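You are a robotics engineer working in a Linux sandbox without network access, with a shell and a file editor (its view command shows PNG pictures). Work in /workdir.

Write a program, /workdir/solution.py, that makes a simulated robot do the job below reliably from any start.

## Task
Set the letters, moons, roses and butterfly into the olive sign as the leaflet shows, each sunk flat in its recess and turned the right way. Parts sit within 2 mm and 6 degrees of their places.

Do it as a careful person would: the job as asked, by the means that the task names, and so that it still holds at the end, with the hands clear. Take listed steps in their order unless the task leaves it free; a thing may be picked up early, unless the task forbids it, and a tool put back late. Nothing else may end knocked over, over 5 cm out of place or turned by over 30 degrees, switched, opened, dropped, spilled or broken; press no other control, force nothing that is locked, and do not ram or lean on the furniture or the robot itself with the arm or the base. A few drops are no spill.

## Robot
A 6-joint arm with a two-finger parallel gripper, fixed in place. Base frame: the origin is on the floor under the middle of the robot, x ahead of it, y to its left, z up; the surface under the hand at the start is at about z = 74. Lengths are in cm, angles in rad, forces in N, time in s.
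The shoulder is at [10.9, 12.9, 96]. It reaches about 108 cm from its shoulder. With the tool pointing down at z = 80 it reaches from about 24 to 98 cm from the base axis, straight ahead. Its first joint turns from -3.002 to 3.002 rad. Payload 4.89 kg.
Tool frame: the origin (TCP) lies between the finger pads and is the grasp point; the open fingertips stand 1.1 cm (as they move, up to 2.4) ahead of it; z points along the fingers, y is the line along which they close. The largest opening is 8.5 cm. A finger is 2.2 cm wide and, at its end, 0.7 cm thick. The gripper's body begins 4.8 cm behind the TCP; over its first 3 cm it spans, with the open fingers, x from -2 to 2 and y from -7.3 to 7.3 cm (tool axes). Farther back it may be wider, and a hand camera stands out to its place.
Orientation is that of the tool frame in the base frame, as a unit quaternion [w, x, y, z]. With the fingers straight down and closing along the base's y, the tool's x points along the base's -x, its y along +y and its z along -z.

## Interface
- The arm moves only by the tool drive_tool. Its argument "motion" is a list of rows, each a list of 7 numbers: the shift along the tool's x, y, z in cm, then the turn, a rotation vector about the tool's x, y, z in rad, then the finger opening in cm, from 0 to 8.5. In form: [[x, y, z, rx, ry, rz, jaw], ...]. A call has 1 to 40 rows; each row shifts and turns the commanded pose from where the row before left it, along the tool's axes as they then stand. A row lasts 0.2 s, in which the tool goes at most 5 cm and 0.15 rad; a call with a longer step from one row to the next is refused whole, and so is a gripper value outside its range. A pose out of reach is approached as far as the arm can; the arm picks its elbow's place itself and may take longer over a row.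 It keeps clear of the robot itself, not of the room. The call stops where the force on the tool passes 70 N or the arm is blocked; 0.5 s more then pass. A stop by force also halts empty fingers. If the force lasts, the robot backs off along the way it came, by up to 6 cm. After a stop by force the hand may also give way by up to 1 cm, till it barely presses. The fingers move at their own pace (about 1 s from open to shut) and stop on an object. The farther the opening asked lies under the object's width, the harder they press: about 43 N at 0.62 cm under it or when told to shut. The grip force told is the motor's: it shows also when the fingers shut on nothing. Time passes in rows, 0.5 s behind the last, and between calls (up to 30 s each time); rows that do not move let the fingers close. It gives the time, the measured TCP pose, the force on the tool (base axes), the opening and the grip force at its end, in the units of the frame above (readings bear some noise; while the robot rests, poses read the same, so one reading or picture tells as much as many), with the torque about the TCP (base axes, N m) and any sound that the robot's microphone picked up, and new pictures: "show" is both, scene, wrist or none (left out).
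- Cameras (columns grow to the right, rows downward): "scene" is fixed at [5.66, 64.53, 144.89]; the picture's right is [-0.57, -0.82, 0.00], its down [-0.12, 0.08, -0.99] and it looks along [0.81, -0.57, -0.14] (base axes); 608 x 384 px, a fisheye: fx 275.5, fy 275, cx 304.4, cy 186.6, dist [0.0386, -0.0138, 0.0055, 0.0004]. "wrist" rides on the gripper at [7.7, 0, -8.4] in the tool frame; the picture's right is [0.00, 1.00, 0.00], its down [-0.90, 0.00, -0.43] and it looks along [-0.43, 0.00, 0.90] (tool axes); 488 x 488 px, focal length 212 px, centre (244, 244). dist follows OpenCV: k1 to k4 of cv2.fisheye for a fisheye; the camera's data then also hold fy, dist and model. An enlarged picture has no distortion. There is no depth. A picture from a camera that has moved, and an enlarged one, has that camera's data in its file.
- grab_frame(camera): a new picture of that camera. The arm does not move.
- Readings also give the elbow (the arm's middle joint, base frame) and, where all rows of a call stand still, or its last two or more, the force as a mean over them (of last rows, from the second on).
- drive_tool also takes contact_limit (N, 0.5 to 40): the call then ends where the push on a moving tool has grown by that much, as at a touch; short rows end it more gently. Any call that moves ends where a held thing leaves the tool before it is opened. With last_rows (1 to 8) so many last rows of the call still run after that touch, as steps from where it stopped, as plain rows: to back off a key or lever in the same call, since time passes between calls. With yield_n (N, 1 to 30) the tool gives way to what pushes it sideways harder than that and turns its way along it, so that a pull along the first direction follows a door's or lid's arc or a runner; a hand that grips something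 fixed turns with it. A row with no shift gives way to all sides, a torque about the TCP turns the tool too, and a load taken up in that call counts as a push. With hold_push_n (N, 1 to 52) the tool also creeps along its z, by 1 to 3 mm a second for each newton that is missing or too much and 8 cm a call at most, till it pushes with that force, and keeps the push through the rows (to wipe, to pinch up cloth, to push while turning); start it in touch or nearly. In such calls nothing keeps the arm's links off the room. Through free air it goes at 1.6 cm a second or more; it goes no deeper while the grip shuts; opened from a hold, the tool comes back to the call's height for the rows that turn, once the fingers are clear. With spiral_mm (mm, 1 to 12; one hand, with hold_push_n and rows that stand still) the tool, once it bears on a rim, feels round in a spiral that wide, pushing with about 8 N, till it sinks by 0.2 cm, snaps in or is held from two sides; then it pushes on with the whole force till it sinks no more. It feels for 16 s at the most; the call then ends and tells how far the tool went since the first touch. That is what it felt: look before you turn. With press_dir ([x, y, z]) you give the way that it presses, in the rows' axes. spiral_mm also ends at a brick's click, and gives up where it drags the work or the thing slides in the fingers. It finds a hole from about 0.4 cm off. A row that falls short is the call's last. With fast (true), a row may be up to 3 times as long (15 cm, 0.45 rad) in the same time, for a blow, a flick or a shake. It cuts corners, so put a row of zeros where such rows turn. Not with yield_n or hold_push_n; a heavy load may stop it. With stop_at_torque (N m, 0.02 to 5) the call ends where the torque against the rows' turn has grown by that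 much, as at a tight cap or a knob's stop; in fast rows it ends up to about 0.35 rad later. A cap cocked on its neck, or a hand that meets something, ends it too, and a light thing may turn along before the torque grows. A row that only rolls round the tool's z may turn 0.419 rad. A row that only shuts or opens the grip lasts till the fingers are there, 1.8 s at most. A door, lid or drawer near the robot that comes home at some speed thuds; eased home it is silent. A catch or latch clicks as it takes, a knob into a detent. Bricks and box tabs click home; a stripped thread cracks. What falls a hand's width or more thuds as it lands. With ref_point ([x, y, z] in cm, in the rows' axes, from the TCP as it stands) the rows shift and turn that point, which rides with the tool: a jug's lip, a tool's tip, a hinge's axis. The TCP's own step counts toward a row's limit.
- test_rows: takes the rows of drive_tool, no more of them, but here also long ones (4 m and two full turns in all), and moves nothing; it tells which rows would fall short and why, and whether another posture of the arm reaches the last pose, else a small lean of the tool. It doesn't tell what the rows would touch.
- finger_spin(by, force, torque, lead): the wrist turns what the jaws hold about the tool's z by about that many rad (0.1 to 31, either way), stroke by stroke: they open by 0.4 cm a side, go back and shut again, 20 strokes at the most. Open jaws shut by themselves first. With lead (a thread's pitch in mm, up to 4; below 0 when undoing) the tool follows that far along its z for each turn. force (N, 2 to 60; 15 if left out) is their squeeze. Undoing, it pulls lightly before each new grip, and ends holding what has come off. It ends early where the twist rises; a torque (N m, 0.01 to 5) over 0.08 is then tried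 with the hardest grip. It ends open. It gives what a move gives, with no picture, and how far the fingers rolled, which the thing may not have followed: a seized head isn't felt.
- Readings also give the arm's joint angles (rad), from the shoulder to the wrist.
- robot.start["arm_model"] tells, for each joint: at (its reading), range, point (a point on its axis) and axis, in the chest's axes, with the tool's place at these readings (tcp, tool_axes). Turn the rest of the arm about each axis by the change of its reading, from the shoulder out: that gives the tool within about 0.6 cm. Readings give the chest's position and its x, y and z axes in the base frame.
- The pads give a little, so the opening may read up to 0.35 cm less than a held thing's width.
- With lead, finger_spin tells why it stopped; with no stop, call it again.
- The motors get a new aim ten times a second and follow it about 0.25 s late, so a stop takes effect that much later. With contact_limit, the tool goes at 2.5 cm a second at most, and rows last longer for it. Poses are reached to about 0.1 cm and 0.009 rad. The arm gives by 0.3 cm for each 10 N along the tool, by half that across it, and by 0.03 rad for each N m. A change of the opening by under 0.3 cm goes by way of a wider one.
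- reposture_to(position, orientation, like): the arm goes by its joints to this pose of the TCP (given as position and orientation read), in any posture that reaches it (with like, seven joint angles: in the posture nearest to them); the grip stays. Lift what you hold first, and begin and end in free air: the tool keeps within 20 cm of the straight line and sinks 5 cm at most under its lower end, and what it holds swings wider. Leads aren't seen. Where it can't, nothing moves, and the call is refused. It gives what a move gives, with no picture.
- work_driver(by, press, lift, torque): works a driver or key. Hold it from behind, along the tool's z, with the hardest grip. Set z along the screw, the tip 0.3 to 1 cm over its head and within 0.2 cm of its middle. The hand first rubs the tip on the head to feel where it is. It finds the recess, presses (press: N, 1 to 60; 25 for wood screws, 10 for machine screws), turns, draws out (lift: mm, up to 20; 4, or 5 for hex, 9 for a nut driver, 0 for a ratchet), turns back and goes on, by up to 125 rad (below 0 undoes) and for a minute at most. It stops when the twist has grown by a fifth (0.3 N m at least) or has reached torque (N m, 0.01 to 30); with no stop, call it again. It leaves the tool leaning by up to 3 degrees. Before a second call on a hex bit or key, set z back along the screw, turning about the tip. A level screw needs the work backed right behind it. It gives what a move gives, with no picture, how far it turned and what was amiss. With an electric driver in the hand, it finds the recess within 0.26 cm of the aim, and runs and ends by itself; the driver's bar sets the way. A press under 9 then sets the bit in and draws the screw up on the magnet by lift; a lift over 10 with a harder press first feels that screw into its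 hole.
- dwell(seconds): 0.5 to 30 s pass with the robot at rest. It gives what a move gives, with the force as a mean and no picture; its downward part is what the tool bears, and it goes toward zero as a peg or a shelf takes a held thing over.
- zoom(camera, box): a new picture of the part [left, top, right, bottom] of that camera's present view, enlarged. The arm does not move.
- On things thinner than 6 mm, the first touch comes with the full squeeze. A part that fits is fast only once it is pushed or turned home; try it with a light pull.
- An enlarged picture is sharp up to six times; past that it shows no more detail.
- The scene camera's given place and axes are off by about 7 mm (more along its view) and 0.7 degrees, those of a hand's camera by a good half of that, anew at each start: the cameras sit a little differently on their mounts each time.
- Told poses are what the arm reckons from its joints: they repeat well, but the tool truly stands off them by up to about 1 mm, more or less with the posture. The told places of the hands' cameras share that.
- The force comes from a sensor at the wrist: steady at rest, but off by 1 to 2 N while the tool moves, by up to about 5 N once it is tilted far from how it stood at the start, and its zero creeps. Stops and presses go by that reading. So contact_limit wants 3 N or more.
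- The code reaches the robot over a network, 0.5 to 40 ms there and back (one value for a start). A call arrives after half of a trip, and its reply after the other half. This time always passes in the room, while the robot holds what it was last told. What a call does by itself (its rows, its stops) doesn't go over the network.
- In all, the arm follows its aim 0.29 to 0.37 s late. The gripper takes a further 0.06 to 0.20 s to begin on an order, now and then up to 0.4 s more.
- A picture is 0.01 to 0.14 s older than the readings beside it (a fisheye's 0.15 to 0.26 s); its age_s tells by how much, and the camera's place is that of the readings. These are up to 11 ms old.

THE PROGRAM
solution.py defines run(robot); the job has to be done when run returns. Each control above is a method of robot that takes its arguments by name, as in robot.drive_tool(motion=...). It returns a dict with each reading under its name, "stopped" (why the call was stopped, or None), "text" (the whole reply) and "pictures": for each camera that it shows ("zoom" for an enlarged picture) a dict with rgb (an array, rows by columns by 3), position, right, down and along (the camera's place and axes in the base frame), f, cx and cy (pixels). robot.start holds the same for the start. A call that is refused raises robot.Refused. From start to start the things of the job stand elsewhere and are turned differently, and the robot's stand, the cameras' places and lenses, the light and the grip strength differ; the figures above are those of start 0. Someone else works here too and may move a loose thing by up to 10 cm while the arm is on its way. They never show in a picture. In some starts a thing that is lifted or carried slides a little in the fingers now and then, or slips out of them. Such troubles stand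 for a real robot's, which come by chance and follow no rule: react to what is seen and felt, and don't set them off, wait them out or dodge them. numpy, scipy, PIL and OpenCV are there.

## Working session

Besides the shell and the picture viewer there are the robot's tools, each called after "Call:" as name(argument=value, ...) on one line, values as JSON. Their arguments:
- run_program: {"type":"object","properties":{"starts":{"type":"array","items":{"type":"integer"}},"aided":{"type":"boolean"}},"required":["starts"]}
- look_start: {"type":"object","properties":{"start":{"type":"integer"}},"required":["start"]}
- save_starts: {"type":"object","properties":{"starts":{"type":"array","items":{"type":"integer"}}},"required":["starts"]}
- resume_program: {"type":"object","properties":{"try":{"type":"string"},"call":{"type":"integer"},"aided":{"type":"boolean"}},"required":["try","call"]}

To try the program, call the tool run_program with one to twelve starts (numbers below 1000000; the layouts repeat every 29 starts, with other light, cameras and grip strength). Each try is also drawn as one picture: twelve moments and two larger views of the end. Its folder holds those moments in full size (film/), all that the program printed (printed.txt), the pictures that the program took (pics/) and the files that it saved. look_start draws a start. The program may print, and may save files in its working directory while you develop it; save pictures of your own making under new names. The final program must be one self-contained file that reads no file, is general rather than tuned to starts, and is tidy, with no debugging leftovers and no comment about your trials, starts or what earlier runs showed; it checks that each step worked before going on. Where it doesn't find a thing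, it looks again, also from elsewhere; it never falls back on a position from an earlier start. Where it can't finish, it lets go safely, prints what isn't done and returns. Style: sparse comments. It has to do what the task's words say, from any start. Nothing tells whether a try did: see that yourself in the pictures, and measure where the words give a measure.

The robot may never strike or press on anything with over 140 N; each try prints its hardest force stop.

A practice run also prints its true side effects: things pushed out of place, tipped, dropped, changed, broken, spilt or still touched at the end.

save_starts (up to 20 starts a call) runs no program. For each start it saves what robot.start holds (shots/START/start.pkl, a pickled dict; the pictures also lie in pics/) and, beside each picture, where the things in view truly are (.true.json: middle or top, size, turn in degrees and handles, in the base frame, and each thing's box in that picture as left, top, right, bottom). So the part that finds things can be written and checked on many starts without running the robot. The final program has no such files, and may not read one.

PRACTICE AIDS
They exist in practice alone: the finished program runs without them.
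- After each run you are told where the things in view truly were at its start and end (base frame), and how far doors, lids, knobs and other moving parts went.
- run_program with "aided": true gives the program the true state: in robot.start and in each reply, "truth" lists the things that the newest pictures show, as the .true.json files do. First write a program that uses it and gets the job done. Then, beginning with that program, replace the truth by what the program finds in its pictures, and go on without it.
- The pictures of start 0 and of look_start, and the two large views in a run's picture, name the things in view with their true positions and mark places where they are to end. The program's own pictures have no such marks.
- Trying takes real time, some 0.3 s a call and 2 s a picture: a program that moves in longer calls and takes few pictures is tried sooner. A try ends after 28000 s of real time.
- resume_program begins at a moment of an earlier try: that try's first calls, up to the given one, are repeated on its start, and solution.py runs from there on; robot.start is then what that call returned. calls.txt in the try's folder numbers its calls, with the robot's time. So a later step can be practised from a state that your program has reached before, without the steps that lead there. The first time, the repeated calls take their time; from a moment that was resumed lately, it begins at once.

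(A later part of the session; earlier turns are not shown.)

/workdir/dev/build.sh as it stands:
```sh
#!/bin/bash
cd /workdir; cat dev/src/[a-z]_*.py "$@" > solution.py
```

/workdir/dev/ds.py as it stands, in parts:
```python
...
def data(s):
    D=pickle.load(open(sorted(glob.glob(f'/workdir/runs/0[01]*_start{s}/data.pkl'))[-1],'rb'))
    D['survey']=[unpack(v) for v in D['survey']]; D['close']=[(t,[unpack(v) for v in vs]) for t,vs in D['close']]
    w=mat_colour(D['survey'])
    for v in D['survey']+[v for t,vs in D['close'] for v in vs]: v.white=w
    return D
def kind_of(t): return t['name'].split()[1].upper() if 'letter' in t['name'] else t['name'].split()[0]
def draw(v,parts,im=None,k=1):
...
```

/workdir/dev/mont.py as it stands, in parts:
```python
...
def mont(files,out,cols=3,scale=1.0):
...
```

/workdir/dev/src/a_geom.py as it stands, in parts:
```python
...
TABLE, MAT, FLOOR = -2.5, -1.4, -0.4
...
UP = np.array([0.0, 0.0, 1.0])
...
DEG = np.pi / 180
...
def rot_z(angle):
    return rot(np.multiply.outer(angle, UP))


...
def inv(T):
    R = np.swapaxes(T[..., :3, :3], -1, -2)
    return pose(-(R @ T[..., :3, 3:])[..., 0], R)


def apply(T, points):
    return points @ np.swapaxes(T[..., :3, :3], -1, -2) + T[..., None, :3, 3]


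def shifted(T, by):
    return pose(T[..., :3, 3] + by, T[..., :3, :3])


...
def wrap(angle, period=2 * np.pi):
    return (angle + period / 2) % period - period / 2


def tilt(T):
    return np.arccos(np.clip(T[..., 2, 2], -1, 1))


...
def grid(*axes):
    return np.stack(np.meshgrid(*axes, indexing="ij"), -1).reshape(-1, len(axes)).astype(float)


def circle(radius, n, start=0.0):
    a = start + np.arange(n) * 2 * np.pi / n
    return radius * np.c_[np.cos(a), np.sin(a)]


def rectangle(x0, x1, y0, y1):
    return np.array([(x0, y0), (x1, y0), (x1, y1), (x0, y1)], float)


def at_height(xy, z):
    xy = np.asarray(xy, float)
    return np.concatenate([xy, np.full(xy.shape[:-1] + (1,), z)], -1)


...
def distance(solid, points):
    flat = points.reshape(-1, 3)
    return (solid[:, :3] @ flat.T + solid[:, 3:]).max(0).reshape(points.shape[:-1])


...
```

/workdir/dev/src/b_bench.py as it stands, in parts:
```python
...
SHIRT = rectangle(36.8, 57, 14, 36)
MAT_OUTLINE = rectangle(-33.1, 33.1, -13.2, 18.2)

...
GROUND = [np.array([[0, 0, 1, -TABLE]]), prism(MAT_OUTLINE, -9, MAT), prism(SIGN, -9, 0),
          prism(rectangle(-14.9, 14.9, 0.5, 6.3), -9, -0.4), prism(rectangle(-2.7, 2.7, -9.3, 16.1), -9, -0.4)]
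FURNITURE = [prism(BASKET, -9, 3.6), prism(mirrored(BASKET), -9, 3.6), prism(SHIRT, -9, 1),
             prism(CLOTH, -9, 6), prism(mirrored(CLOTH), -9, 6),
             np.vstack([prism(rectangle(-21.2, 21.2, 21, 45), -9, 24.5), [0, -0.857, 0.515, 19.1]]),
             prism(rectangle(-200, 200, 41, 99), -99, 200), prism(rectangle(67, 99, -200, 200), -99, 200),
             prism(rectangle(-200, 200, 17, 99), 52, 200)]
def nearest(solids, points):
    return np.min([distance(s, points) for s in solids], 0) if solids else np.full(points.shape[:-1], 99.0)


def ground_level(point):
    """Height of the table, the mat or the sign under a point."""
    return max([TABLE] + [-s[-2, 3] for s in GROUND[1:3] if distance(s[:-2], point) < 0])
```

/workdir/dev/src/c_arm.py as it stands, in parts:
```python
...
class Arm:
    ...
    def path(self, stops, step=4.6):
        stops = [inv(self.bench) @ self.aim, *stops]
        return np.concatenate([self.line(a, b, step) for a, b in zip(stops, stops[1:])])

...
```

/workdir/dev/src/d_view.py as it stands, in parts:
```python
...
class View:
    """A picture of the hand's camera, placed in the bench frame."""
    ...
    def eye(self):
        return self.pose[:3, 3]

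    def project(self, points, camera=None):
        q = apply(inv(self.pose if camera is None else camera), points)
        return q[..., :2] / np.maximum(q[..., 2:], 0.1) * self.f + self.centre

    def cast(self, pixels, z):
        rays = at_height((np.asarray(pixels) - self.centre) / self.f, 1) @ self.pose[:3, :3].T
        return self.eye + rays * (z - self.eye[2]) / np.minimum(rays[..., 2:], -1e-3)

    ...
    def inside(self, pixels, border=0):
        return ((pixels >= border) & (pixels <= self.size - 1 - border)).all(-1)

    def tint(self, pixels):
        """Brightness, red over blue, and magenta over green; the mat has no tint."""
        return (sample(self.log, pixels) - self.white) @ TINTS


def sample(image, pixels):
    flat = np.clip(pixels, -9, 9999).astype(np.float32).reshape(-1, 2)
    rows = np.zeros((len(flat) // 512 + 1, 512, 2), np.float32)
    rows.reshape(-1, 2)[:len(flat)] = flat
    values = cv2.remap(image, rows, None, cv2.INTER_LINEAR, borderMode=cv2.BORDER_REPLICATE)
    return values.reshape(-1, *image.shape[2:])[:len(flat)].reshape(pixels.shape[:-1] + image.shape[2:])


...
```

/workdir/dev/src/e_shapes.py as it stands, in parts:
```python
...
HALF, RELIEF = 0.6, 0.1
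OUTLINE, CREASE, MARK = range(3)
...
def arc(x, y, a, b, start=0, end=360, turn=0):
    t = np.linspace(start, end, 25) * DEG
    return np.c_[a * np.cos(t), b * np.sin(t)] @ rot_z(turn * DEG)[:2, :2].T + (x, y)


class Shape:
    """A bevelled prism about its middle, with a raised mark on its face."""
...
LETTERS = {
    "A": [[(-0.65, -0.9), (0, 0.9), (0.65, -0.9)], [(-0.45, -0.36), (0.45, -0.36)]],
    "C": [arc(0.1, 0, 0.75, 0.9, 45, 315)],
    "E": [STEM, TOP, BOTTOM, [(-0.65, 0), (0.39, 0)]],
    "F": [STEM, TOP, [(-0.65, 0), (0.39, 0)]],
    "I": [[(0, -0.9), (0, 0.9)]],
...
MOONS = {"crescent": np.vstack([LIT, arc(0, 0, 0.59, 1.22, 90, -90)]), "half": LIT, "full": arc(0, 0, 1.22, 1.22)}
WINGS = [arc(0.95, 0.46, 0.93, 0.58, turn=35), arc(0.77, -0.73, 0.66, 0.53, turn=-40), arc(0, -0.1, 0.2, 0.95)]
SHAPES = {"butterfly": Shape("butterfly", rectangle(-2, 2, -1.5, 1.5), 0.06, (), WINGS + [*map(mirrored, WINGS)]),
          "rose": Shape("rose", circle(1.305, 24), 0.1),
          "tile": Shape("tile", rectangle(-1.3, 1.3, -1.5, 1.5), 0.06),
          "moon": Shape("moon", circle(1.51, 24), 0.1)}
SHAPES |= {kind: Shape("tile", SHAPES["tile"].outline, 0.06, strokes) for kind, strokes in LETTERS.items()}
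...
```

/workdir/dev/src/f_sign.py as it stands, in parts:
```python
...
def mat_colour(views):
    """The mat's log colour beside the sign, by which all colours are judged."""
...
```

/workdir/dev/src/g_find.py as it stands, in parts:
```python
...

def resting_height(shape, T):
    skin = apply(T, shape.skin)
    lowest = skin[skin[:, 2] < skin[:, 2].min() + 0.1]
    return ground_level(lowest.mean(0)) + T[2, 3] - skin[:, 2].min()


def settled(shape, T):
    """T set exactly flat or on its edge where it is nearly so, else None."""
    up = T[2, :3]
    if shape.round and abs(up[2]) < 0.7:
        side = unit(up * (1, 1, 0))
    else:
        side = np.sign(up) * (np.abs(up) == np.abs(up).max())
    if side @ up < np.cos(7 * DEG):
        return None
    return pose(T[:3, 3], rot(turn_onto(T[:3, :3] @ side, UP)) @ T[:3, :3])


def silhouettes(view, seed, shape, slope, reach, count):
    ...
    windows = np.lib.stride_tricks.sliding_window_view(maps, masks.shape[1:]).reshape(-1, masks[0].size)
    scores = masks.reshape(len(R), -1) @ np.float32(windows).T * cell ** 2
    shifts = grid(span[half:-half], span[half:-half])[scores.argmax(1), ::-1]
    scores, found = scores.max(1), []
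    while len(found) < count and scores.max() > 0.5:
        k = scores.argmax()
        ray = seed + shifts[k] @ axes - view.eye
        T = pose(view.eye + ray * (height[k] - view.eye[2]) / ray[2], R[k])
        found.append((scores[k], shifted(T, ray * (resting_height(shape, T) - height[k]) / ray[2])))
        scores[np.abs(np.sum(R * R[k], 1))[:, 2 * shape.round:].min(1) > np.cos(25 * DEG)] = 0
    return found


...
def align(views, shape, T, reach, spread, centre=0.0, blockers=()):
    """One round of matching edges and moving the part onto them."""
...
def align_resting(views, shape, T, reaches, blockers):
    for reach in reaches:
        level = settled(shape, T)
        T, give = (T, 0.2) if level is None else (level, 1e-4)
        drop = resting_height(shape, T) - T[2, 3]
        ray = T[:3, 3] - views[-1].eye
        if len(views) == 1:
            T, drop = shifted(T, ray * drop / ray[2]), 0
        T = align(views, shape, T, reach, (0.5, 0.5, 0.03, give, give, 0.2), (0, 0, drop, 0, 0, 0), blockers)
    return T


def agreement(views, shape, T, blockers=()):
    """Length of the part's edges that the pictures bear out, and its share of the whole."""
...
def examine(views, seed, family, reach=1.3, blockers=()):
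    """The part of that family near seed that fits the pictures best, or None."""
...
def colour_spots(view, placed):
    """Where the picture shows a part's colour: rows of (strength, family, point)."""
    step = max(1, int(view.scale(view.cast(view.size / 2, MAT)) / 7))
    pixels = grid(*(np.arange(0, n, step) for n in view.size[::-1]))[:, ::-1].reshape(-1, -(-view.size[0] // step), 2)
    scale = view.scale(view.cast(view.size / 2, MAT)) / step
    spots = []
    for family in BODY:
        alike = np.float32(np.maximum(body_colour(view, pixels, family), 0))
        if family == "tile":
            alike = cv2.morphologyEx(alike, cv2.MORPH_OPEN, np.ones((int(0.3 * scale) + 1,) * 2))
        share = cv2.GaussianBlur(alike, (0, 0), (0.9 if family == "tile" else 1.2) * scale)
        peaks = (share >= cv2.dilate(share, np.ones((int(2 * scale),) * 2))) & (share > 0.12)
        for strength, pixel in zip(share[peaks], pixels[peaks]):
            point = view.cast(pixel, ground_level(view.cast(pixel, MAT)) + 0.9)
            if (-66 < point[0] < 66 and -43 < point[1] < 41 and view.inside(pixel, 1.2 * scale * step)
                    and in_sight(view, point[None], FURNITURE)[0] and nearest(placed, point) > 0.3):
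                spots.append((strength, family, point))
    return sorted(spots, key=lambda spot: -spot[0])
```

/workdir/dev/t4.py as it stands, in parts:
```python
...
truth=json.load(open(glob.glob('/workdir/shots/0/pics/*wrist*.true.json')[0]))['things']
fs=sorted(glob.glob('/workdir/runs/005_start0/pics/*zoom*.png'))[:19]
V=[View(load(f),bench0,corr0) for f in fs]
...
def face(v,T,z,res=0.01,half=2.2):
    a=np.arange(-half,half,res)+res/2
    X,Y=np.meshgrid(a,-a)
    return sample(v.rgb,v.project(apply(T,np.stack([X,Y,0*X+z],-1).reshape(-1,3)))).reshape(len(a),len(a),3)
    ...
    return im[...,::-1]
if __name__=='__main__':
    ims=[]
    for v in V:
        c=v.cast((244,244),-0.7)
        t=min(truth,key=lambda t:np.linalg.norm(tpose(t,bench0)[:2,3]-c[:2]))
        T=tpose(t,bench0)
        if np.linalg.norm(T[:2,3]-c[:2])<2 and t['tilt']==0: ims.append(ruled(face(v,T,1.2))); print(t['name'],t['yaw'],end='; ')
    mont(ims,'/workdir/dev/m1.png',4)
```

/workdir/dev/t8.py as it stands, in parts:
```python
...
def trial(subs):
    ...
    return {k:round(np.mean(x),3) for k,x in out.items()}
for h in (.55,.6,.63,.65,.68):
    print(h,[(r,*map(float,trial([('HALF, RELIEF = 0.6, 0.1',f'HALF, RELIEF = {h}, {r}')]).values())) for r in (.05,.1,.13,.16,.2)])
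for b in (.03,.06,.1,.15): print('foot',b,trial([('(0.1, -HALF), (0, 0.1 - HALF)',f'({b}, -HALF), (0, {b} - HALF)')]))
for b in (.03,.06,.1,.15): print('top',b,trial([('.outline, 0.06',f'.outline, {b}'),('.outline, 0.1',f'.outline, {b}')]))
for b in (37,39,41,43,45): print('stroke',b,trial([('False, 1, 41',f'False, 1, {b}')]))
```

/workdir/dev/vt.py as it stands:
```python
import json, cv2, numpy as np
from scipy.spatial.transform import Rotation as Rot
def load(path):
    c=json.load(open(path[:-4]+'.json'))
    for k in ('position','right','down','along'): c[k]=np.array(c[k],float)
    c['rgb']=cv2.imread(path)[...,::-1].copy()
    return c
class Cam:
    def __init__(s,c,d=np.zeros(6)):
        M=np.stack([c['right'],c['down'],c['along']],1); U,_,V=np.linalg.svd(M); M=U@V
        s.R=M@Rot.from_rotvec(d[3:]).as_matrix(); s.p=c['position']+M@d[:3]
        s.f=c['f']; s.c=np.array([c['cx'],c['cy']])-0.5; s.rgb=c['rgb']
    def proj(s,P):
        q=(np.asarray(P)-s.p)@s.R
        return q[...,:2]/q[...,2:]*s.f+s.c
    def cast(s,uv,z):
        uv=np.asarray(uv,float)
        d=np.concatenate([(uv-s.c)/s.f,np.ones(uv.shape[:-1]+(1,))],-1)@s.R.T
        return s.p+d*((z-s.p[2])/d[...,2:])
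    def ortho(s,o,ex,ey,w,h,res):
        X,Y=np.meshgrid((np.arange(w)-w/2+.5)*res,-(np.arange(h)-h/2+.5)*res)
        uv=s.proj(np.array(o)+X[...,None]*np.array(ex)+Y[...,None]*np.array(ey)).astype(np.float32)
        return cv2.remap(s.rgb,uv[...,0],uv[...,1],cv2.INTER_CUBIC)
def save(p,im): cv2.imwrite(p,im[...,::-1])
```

```bash
cd /workdir; sed -i 's/HALF, RELIEF = 0.6, 0.1/HALF, RELIEF = 0.65, 0.1/; s/False, 1, 41/False, 1, 40/' dev/src/e_shapes.py; dev/build.sh; python - <<'E'
s=open('dev/t8.py').read()
s=s[:s.index('for h in')]+'''
if __name__=='__main__':
  for r in (.07,.09,.11,.13): print('rel',r,trial([('0.65, 0.1\\n',f'0.65, {r}\\n')]))
  for b in (.02,.04,.06,.08,.1,.13): print('foot',b,trial([('(0.1, -HALF), (0, 0.1 - HALF)',f'({b}, -HALF), (0, {b} - HALF)')]))
  for b in (.04,.06,.08,.1,.13): print('top',b,trial([('.outline, 0.06',f'.outline, {b}'),('.outline, 0.1',f'.outline, {b}')]))
  for b in (36,38,40,42): print('stroke',b,trial([('False, 1, 40',f'False, 1, {b}')]))
  for b in (1.18,1.2,1.22,1.24): print('lit',b,trial([('1.22',f'{b}')]))
  for b in (1.49,1.5,1.51,1.52): print('disc',b,trial([('1.51',f'{b}')]))
'''
open('dev/t8.py','w').write(s)
E
python dev/t8.py | sed 's/np.float64//g'
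cat > dev/t9.py <<'E'
from t4 import *
w=mat_colour([View(load(f),bench0,corr0) for f in sorted(glob.glob('/workdir/runs/005_start0/pics/*zoom*.png'))[19:]])
print(w)
ims=[]; P=[]
for v in V:
    v.white=w
    sp=[s for s in colour_spots(v,[]) if np.linalg.norm(s[2]-v.cast((244,244),-1))<2.5]
    ps=[p for p in (examine([v],s[2],s[1]) for s in sp) if p]; p=max(ps,key=lambda p:p.score); P.append(p)
    im=face(v,p.pose,HALF+.05,.012,2.1)[...,::-1].copy()
    pts=p.shape.edges[0][p.shape.edges[5]==MARK]
    for q in pts: cv2.circle(im,(int((q[0]+2.1)/.012*16-8),int((2.1-q[1])/.012*16-8)),24,(0,0,255),-1,cv2.LINE_AA,4)
    for q in p.shape.rim[0]: cv2.circle(im,(int((q[0]+2.1)/.012*16-8),int((2.1-q[1])/.012*16-8)),24,(0,255,0),-1,cv2.LINE_AA,4)
    cv2.putText(im,f'{p.kind} {tilt(p.pose)/DEG:.0f} {p.fit:.2f} n{len(sp)}',(5,20),0,.7,(0,0,0),2); ims.append(im)
mont(ims,'/workdir/dev/m1.png',5)
E
python dev/t9.py
```

```text
rel 0.07 {'tile': (0.753), 'moon': (0.722)}
rel 0.09 {'tile': (0.784), 'moon': (0.748)}
rel 0.11 {'tile': (0.801), 'moon': (0.766)}
rel 0.13 {'tile': (0.795), 'moon': (0.776)}
foot 0.02 {'tile': (0.765), 'moon': (0.699)}
foot 0.04 {'tile': (0.78), 'moon': (0.713)}
foot 0.06 {'tile': (0.791), 'moon': (0.733)}
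foot 0.08 {'tile': (0.796), 'moon': (0.746)}
foot 0.1 {'tile': (0.795), 'moon': (0.757)}
foot 0.13 {'tile': (0.782), 'moon': (0.766)}
top 0.04 {'tile': (0.783), 'moon': (0.725)}
top 0.06 {'tile': (0.795), 'moon': (0.743)}
top 0.08 {'tile': (0.8), 'moon': (0.753)}
top 0.1 {'tile': (0.794), 'moon': (0.757)}
top 0.13 {'tile': (0.769), 'moon': (0.75)}
stroke 36 {'tile': (0.708), 'moon': (0.757)}
stroke 38 {'tile': (0.766), 'moon': (0.757)}
stroke 40 {'tile': (0.795), 'moon': (0.757)}
stroke 42 {'tile': (0.778), 'moon': (0.757)}
lit 1.18 {'tile': (0.795), 'moon': (0.646)}
lit 1.2 {'tile': (0.795), 'moon': (0.709)}
lit 1.22 {'tile': (0.795), 'moon': (0.757)}
lit 1.24 {'tile': (0.795), 'moon': (0.776)}
disc 1.49 {'tile': (0.795), 'moon': (0.789)}
disc 1.5 {'tile': (0.795), 'moon': (0.776)}
disc 1.51 {'tile': (0.795), 'moon': (0.757)}
disc 1.52 {'tile': (0.795), 'moon': (0.723)}
[-0.06925535 -0.0099535   0.07974291]
```

View /workdir/dev/m1.png

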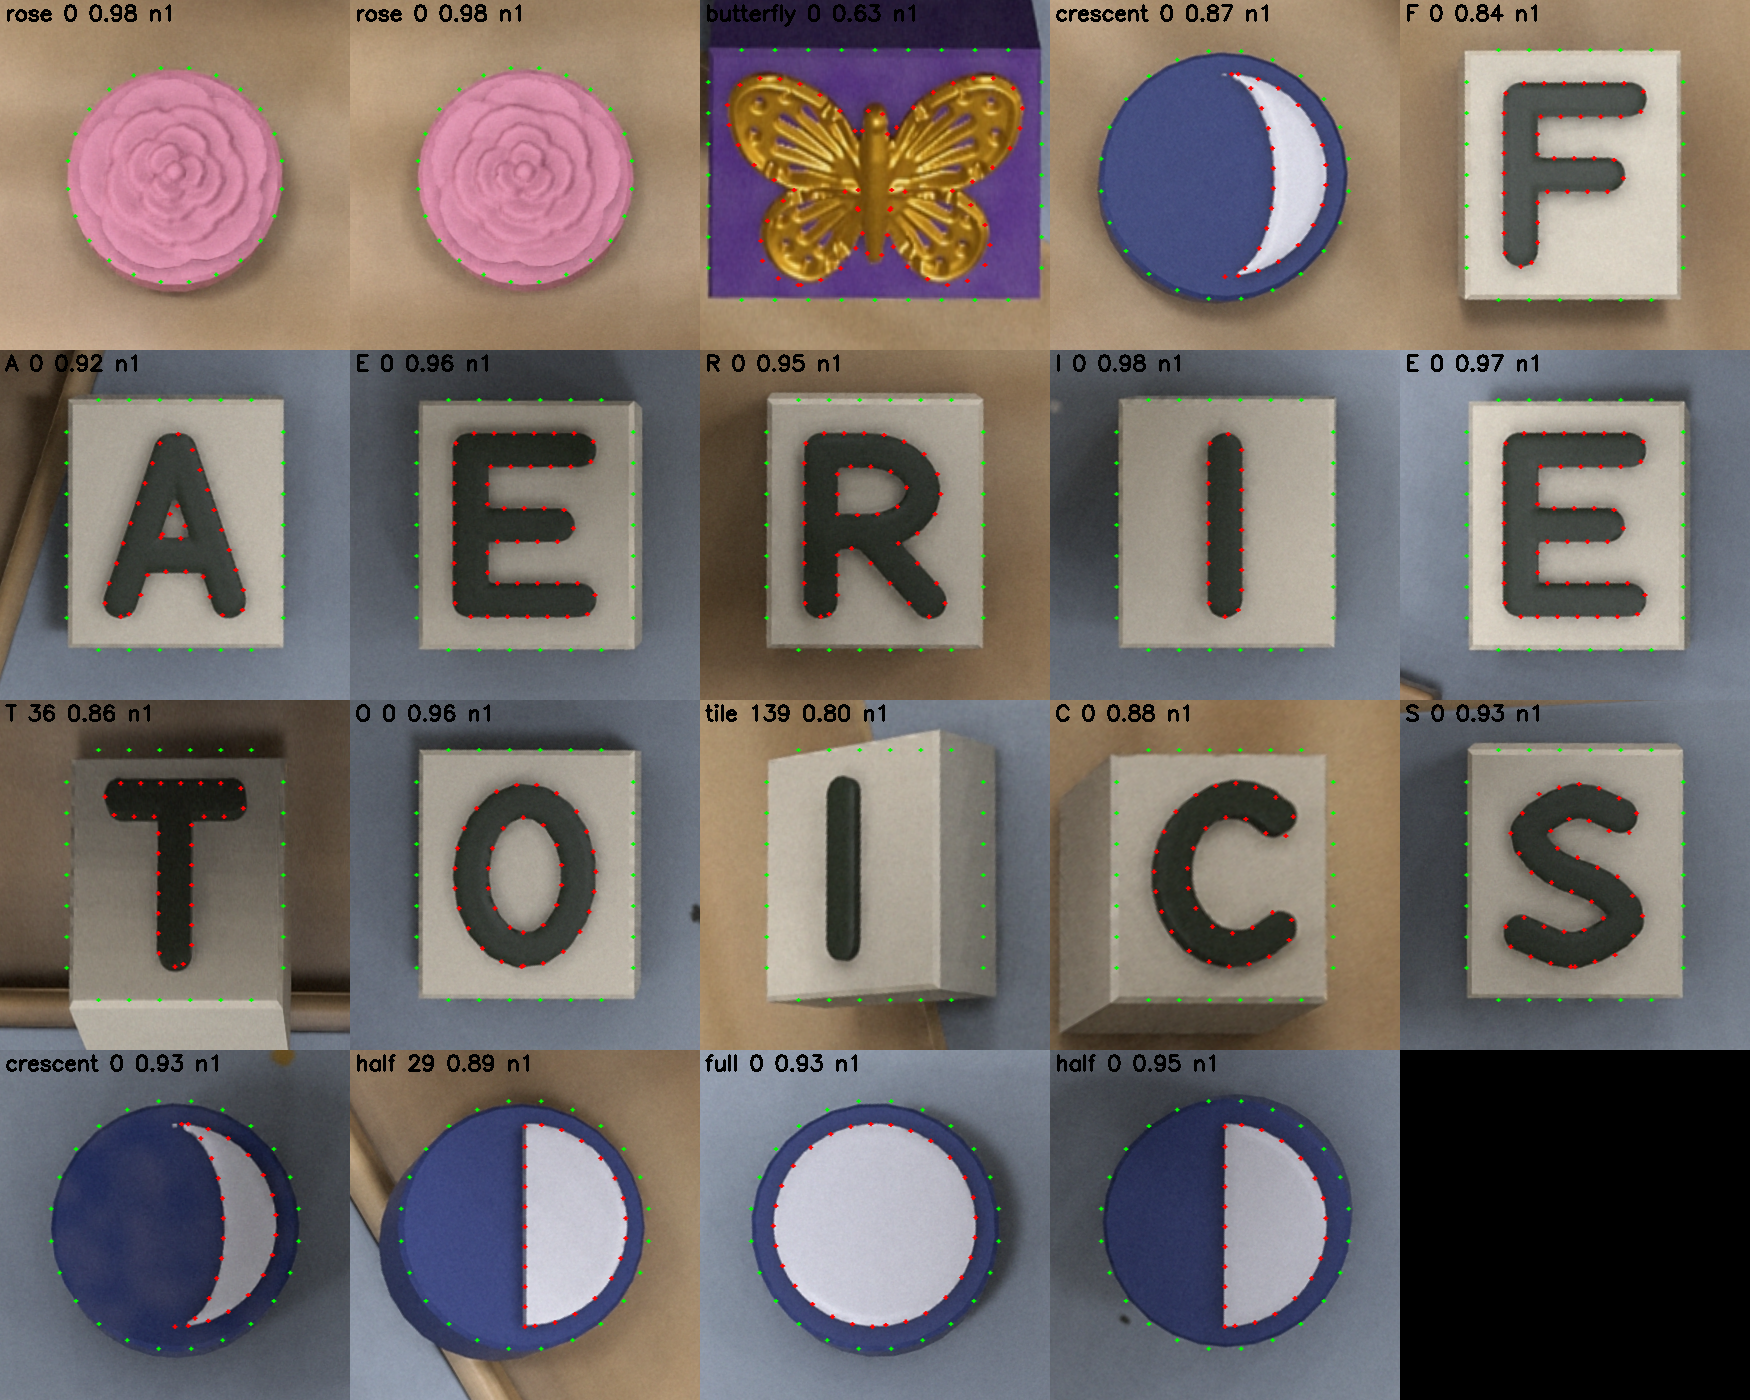

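```bash
cd /workdir; cat > dev/t10.py <<'E'
from t4 import *
for s in (1,8,11,14,18,22,28,19,24):
    D=data(s); out=[]
    for p,n in (((33,4),(1,0)),((-33,4),(-1,0)),((22,-13),(0,-1)),((-22,-13),(0,-1)),((22,18),(0,1)),((-22,18),(0,1))):
        r=[]
        for v in D['survey']:
            a=np.arange(-1.5,1.5,.02); b=np.arange(-8,8,.5)
            P=at_height(np.array(p)+a[None,:,None]*n+b[:,None,None]*np.array(n)[::-1],MAT); px=v.project(P)
            if v.inside(px).mean()>.7:
                c=np.median(v.tint(px)[v.inside(px).all(1)][...,1],0); r.append(np.abs(np.dot(p,n))+a[np.argmax(c>.27)])
        out.append(round(float(np.median(r)),2) if r else None)
    print(s,out)
from scipy.optimize import minimize
v=V[2]; v.white=np.array([-0.069,-0.01,0.08]); sh=Shape('butterfly',rectangle(-2,2,-1.5,1.5),.06)
p=examine([v],np.array([24,17.7,-.7]),'butterfly'); T=p.pose
for r in (.2,.1,.1): T=align([v],sh,T,r,(.3,.3,.01,1e-4,1e-4,.1))
print(agreement([v],sh,T))
g=grid(np.arange(-2,2,.02),np.arange(-1.5,1.5,.02)); gold=v.tint(v.project(apply(T,at_height(g,HALF+.05))))[:,1]>.6
gold=cv2.morphologyEx(np.uint8(gold).reshape(200,150),cv2.MORPH_CLOSE,np.ones((7,7))).ravel()
def m(x):
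    d=[]
    for cx,cy,a,b,t in (x[:5],x[5:10],(0,x[10],x[11],x[12],0)):
        q=(np.c_[np.abs(g[:,0]),g[:,1]]-(cx,cy))@rot_z(t)[:2,:2]; d.append((np.hypot(q[:,0]/a,q[:,1]/b)-1)*min(a,b))
    return np.mean((1/(1+np.exp(np.clip(np.min(d,0)/.02,-30,30)))-gold)**2)
r=minimize(m,[.95,.46,.93,.58,.6,.77,-.73,.66,.53,-.7,-.1,.2,.95],method='Powell'); print(r.fun,r.x.round(2))
E
python dev/t10.py; grep -rhoi '.\{0,20\}rose boss.\{0,160\}' runs/*/ --include=*.txt --include=*.json | head -3;  grep -rhoi '"name": "[^"]*\(rose\|butter\).\{0,140\}' shots runs --include=*.json | head -5
```

```text
1 [32.66, 32.62, 12.83, 12.96, 18.36, 18.34]
8 [32.58, 32.6, 12.82, 12.9, 18.4, 18.38]
11 [32.56, 32.54, 12.82, 12.88, 18.32, 18.4]
14 [32.56, 32.58, 12.85, 12.92, 18.44, 18.38]
18 [32.56, 32.64, 12.8, 12.88, 18.36, 18.44]
22 [32.58, 32.6, 12.88, 12.9, 18.69, 18.33]
28 [32.68, 32.66, 12.86, 12.92, 18.4, 18.4]
19 [32.56, 32.6, 12.8, 12.86, 18.52, 18.36]
24 [32.62, 32.64, 12.7, 12.84, 18.48, 18.36]
(np.float64(8.764025095164072), np.float64(0.9028126559008268))
0.012760929768220967 [ 0.95  0.53  0.94  0.61  0.7   0.77 -0.57  0.63  0.56 -1.05 -0.02  0.32
  0.89]
```

```bash
cd /workdir; python - <<'E'
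import re
def sub(f,*pairs):
    s=open(f).read()
    for a,b in pairs:
        assert a in s,(f,a); s=s.replace(a,b)
    open(f,'w').write(s)
open('dev/sub.py','w').write('''def sub(f,*pairs):
    f=f if '/' in f else __import__('glob').glob(f'/workdir/dev/src/{f}_*.py')[0]
    s=open(f).read()
    for a,b in pairs:
        assert a in s,(f,a); s=s.replace(a,b)
    open(f,'w').write(s)
def between(f,a,b,new):
    f=f if '/' in f else __import__('glob').glob(f'/workdir/dev/src/{f}_*.py')[0]
    s=open(f).read(); i=s.index(a); j=s.index(b,i) if b else len(s)
    open(f,'w').write(s[:i]+new+s[j:])
''')
import sys; sys.path.insert(0,'dev')
from sub import *
sub('b',('rectangle(-33.1, 33.1, -13.2, 18.2)','rectangle(-33.05, 33.05, -13.3, 18.85)'))
between('b','def ground_level',None,'''def onto_ground(point, eye, height, margin=0.3):
    """Slides a point along the line of sight till it is that high over the sign, the mat or the table."""
    for level, outline in ((0, GROUND[2][:-2]), (MAT, GROUND[1][:-2]), (TABLE, None)):
        slid = eye + (point - eye) * (level + height - eye[2]) / (point[2] - eye[2])
        if outline is None or distance(outline, slid) < margin:
            return slid


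def ground_level(point, margin=0.3):
    return onto_ground(point, point + 99 * UP, 0, margin)[2]


''')
sub('e',('HALF, RELIEF = 0.65, 0.1','HALF, RELIEF = 0.65, 0.12'),('circle(1.51, 24)','circle(1.5, 24)'),('1.22','1.23'),('.outline, 0.06','.outline, 0.08'),('1.5, 1.5), 0.06','1.5, 1.5), 0.08'),
 ('arc(0.95, 0.46, 0.93, 0.58, turn=35), arc(0.77, -0.73, 0.66, 0.53, turn=-40), arc(0, -0.1, 0.2, 0.95)','arc(0.95, 0.5, 0.94, 0.61, turn=40), arc(0.77, -0.62, 0.63, 0.56, turn=-60), arc(0, -0.05, 0.25, 0.9)'),
 ('circle(1.305, 24)','circle(1.3, 24)'))
between('g','def resting_height','def settled','''def resting(shape, T, eye):
    """T slid along the line of sight till the part's lowest edge rests on the ground."""
    skin = apply(T, shape.skin)
    lowest = skin[skin[:, 2] < skin[:, 2].min() + 0.02].mean(0)
    return shifted(T, onto_ground(lowest, eye, 0) - lowest)


''')
sub('g',('shifted(T, ray * (resting_height(shape, T) - height[k]) / ray[2])','resting(shape, T, view.eye)'),
('''        drop = resting_height(shape, T) - T[2, 3]
        ray = T[:3, 3] - views[-1].eye
        if len(views) == 1:
            T, drop = shifted(T, ray * drop / ray[2]), 0
''','''        if len(views) == 1:
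            T = resting(shape, T, views[0].eye)
        drop = (resting(shape, T, T[:3, 3] + 99 * UP) - T)[2, 3]
'''),
('view.cast(pixel, ground_level(view.cast(pixel, MAT)) + 0.9)','onto_ground(view.cast(pixel, MAT), view.eye, 0.9)'))
E
cat >> dev/src/g_find.py <<'E'
def parts_in(view, placed, known=()):
    """All loose parts that a picture shows, but for those near known ones."""
    found = []
    for _, family, point in colour_spots(view, placed):
        if all(np.linalg.norm(point - p.at) > 1.9 for p in [*known, *found]):
            part = examine([view], point, family, blockers=FURNITURE[:2])
            if part and nearest(placed, part.at) > 0.3 and view.inside(view.project(apply(part.pose, part.shape.skin))).all():
                found = merged(found, part)
    return found


def merged(parts, new):
    """The parts with the new one among them, unless a better one is in its place."""
    rivals = [p for p in parts if np.linalg.norm(p.at - new.at) < 2]
    return parts if any(p.score > new.score for p in rivals) else [p for p in parts if p not in rivals] + [new]


E
dev/build.sh; cat > dev/t11.py <<'E'
from t4 import *
ims=[]
for s in map(int,sys.argv[1:]):
    D=data(s); parts=[]; t0=time.time(); n=0
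    for v in D['survey']:
        n+=len(colour_spots(v,[]))
        for p in parts_in(v,[]): p.view=v; parts=merged(parts,p)
    out=''; used=[]; err=[]
    for t in D['truth']:
        c=apply(inv(D['bench']),np.array([t['centre']]))[0]
        p=min(parts,key=lambda p:np.linalg.norm(p.at-c)); d=np.linalg.norm(p.at-c); k=kind_of(t)
        if d>2: out+=f' MISS {k}@{c[:2].round()} t{t["tilt"]};'; continue
        used.append(p); dy=wrap(np.arctan2(*(D['bench']@p.pose)[1::-1,0])/DEG-t['yaw'],180 if k in 'INO' else 360)*(k!='full')
        if p.kind!=k or d>.5 or abs(tilt(p.pose)/DEG-t['tilt'])>8 or (abs(dy)>6 and not t['tilt']): out+=f' {k} t{t["tilt"]}->{p.kind} t{tilt(p.pose)/DEG:.0f} d{d:.1f} y{dy:.0f} f{p.fit:.2f};'
        err.append(p.fit)
    print(s,f'{time.time()-t0:.0f}s spots {n} parts {len(parts)} minfit {min(err):.2f}',out,'\n    rest:',' '.join(f'{p.kind[:5]}/t{tilt(p.pose)/DEG:.0f}/f{p.fit:.2f}' for p in parts if p not in used))
    for p in parts:
        if p not in used and p.kind in ('tile',*LETTERS) or p.fit<.6:
            im=draw(p.view,[p],k=2); u=np.clip(p.view.project(p.at[None])[0]*2-80,0,976-160).astype(int); im=im[u[1]:u[1]+160,u[0]:u[0]+160].copy(); cv2.putText(im,str(s),(2,155),0,.5,(0,0,0)); ims.append(im)
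if ims: mont(ims,'/workdir/dev/m1.png',10)
E
python dev/t11.py 1 8 11 14 15 18 22 28 19 24
```

```text
1 6s spots 29 parts 20 minfit 0.63  MISS R@[ -2. -18.] t0; MISS N@[-14. -15.] t90; MISS I@[-25.  27.] t0; crescent t90->moon t90 d0.2 y4 f0.63; 
    rest: rose/t0/f0.89 tile/t49/f0.60 butte/t0/f0.47 I/t25/f0.81 tile/t132/f0.58 tile/t58/f0.62 rose/t0/f0.83
8 5s spots 33 parts 21 minfit 0.64  O t0->O t12 d0.4 y0 f0.64; half t0->half t18 d0.5 y-1 f0.73; 
    rest: butte/t0/f0.67 rose/t10/f0.85 rose/t40/f0.75 tile/t90/f0.56 cresc/t33/f0.85
11 4s spots 24 parts 16 minfit 0.71  MISS T@[28. 26.] t0; MISS I@[-29.  21.] t0; C t0->tile t180 d0.3 y-180 f0.86; MISS S@[-35. -12.] t90; MISS full@[23.  8.] t0; 
    rest: rose/t0/f0.88 cresc/t9/f0.92 butte/t0/f0.73 rose/t10/f0.90
14 4s spots 31 parts 20 minfit 0.63  A t0->A t14 d0.4 y-1 f0.84; R t0->tile t141 d1.0 y-178 f0.88; E t90->tile t66 d0.6 y19 f0.94; crescent t0->crescent t11 d0.4 y-7 f0.63; half t0->half t24 d0.6 y4 f0.70; MISS full@[30.  4.] t0; 
    rest: rose/t34/f0.84 rose/t8/f0.94 butte/t146/f0.46 tile/t160/f0.64 cresc/t38/f0.81
15 101s spots 836 parts 18 minfit 0.63  A t0->A t12 d0.4 y0 f0.79; MISS R@[-12. -15.] t90; T t0->T t9 d0.3 y1 f0.66; O t0->tile t151 d0.9 y2 f0.88; C t0->C t10 d0.3 y2 f0.69; MISS full@[23.  9.] t0; 
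    rest: rose/t16/f0.95 butte/t0/f0.67 moon/t180/f0.80 rose/t0/f0.90
18 5s spots 33 parts 20 minfit 0.71  A t45->tile t58 d0.6 y-20 f0.74; MISS full@[22.  5.] t0; 
    rest: rose/t0/f0.91 cresc/t0/f0.80 tile/t125/f0.63 butte/t0/f0.70 rose/t12/f0.95
22 6s spots 32 parts 20 minfit 0.65  F t0->F t9 d0.3 y-0 f0.83; MISS full@[24.  6.] t0; half t0->half t9 d0.2 y1 f0.72; 
    rest: butte/t0/f0.62 tile/t90/f0.56 rose/t10/f0.94 cresc/t30/f0.69 rose/t34/f0.90
28 4s spots 30 parts 22 minfit 0.68  O t0->O t11 d0.5 y-0 f0.73; 
    rest: butte/t0/f0.55 rose/t8/f0.91 tile/t151/f0.63 tile/t144/f0.47 tile/t90/f0.47 rose/t0/f0.88
19 3s spots 30 parts 19 minfit 0.66  MISS C@[  9. -14.] t26; 
    rest: rose/t0/f0.93 cresc/t7/f0.90 rose/t4/f0.92 butte/t109/f0.58
24 3s spots 27 parts 19 minfit 0.70  A t90->tile t108 d0.5 y157 f0.90; MISS R@[-18.   7.] t0; half t0->half t12 d0.4 y-1 f0.88; 
    rest: rose/t14/f0.94 butte/t122/f0.68 rose/t0/f0.79 moon/t90/f0.66
```

View /workdir/dev/m1.png

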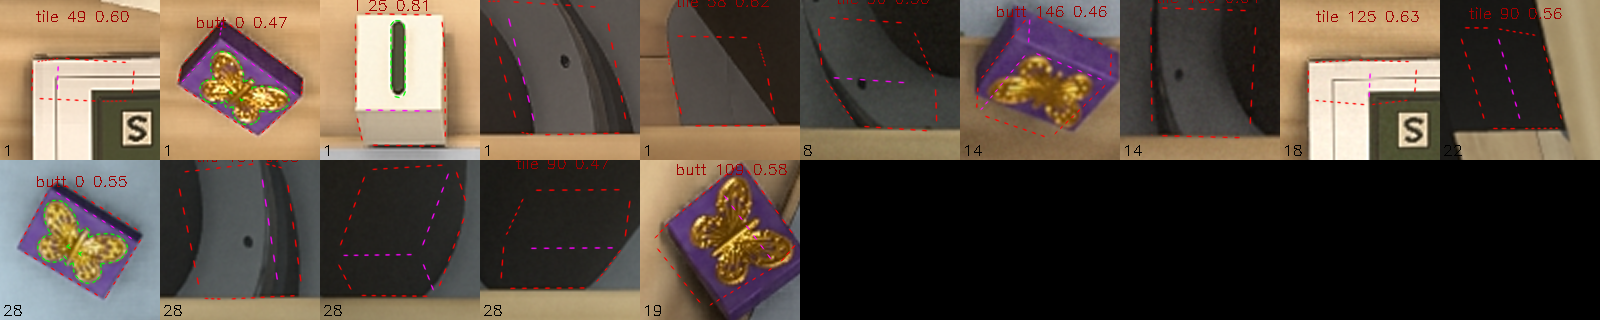

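```bash
cd /workdir; cat > dev/t12.py <<'E'
from t4 import *
ims=[]
for s,x,y in ((1,-2,-18),(1,-14,-15),(1,-25,27),(11,28,26),(11,-29,21),(11,-35,-12),(11,23,8),(15,-12,-15),(15,23,9),(19,9,-14),(24,-18,7)):
    D=data(s); c=np.array([[x,y,-1.]])
    v=min(D['survey'],key=lambda v:np.abs(v.project(c)-244).max()); u=v.project(c)[0]
    px=(u+grid(np.arange(-60,60,.5),np.arange(-60,60,.5))[:,::-1]).reshape(240,240,2)
    im=sample(v.rgb,px)[...,::-1].copy(); cv2.putText(im,f'{s} {u.round()}',(2,15),0,.5,(0,0,255)); ims.append(im)
mont(ims,'/workdir/dev/m1.png',6)
D=data(15); mont([v.rgb[...,::-1] for v in D['survey'][:9]],'/workdir/dev/m2.png',5,.75)
E
python dev/t12.py
```

```text
(no output)
```

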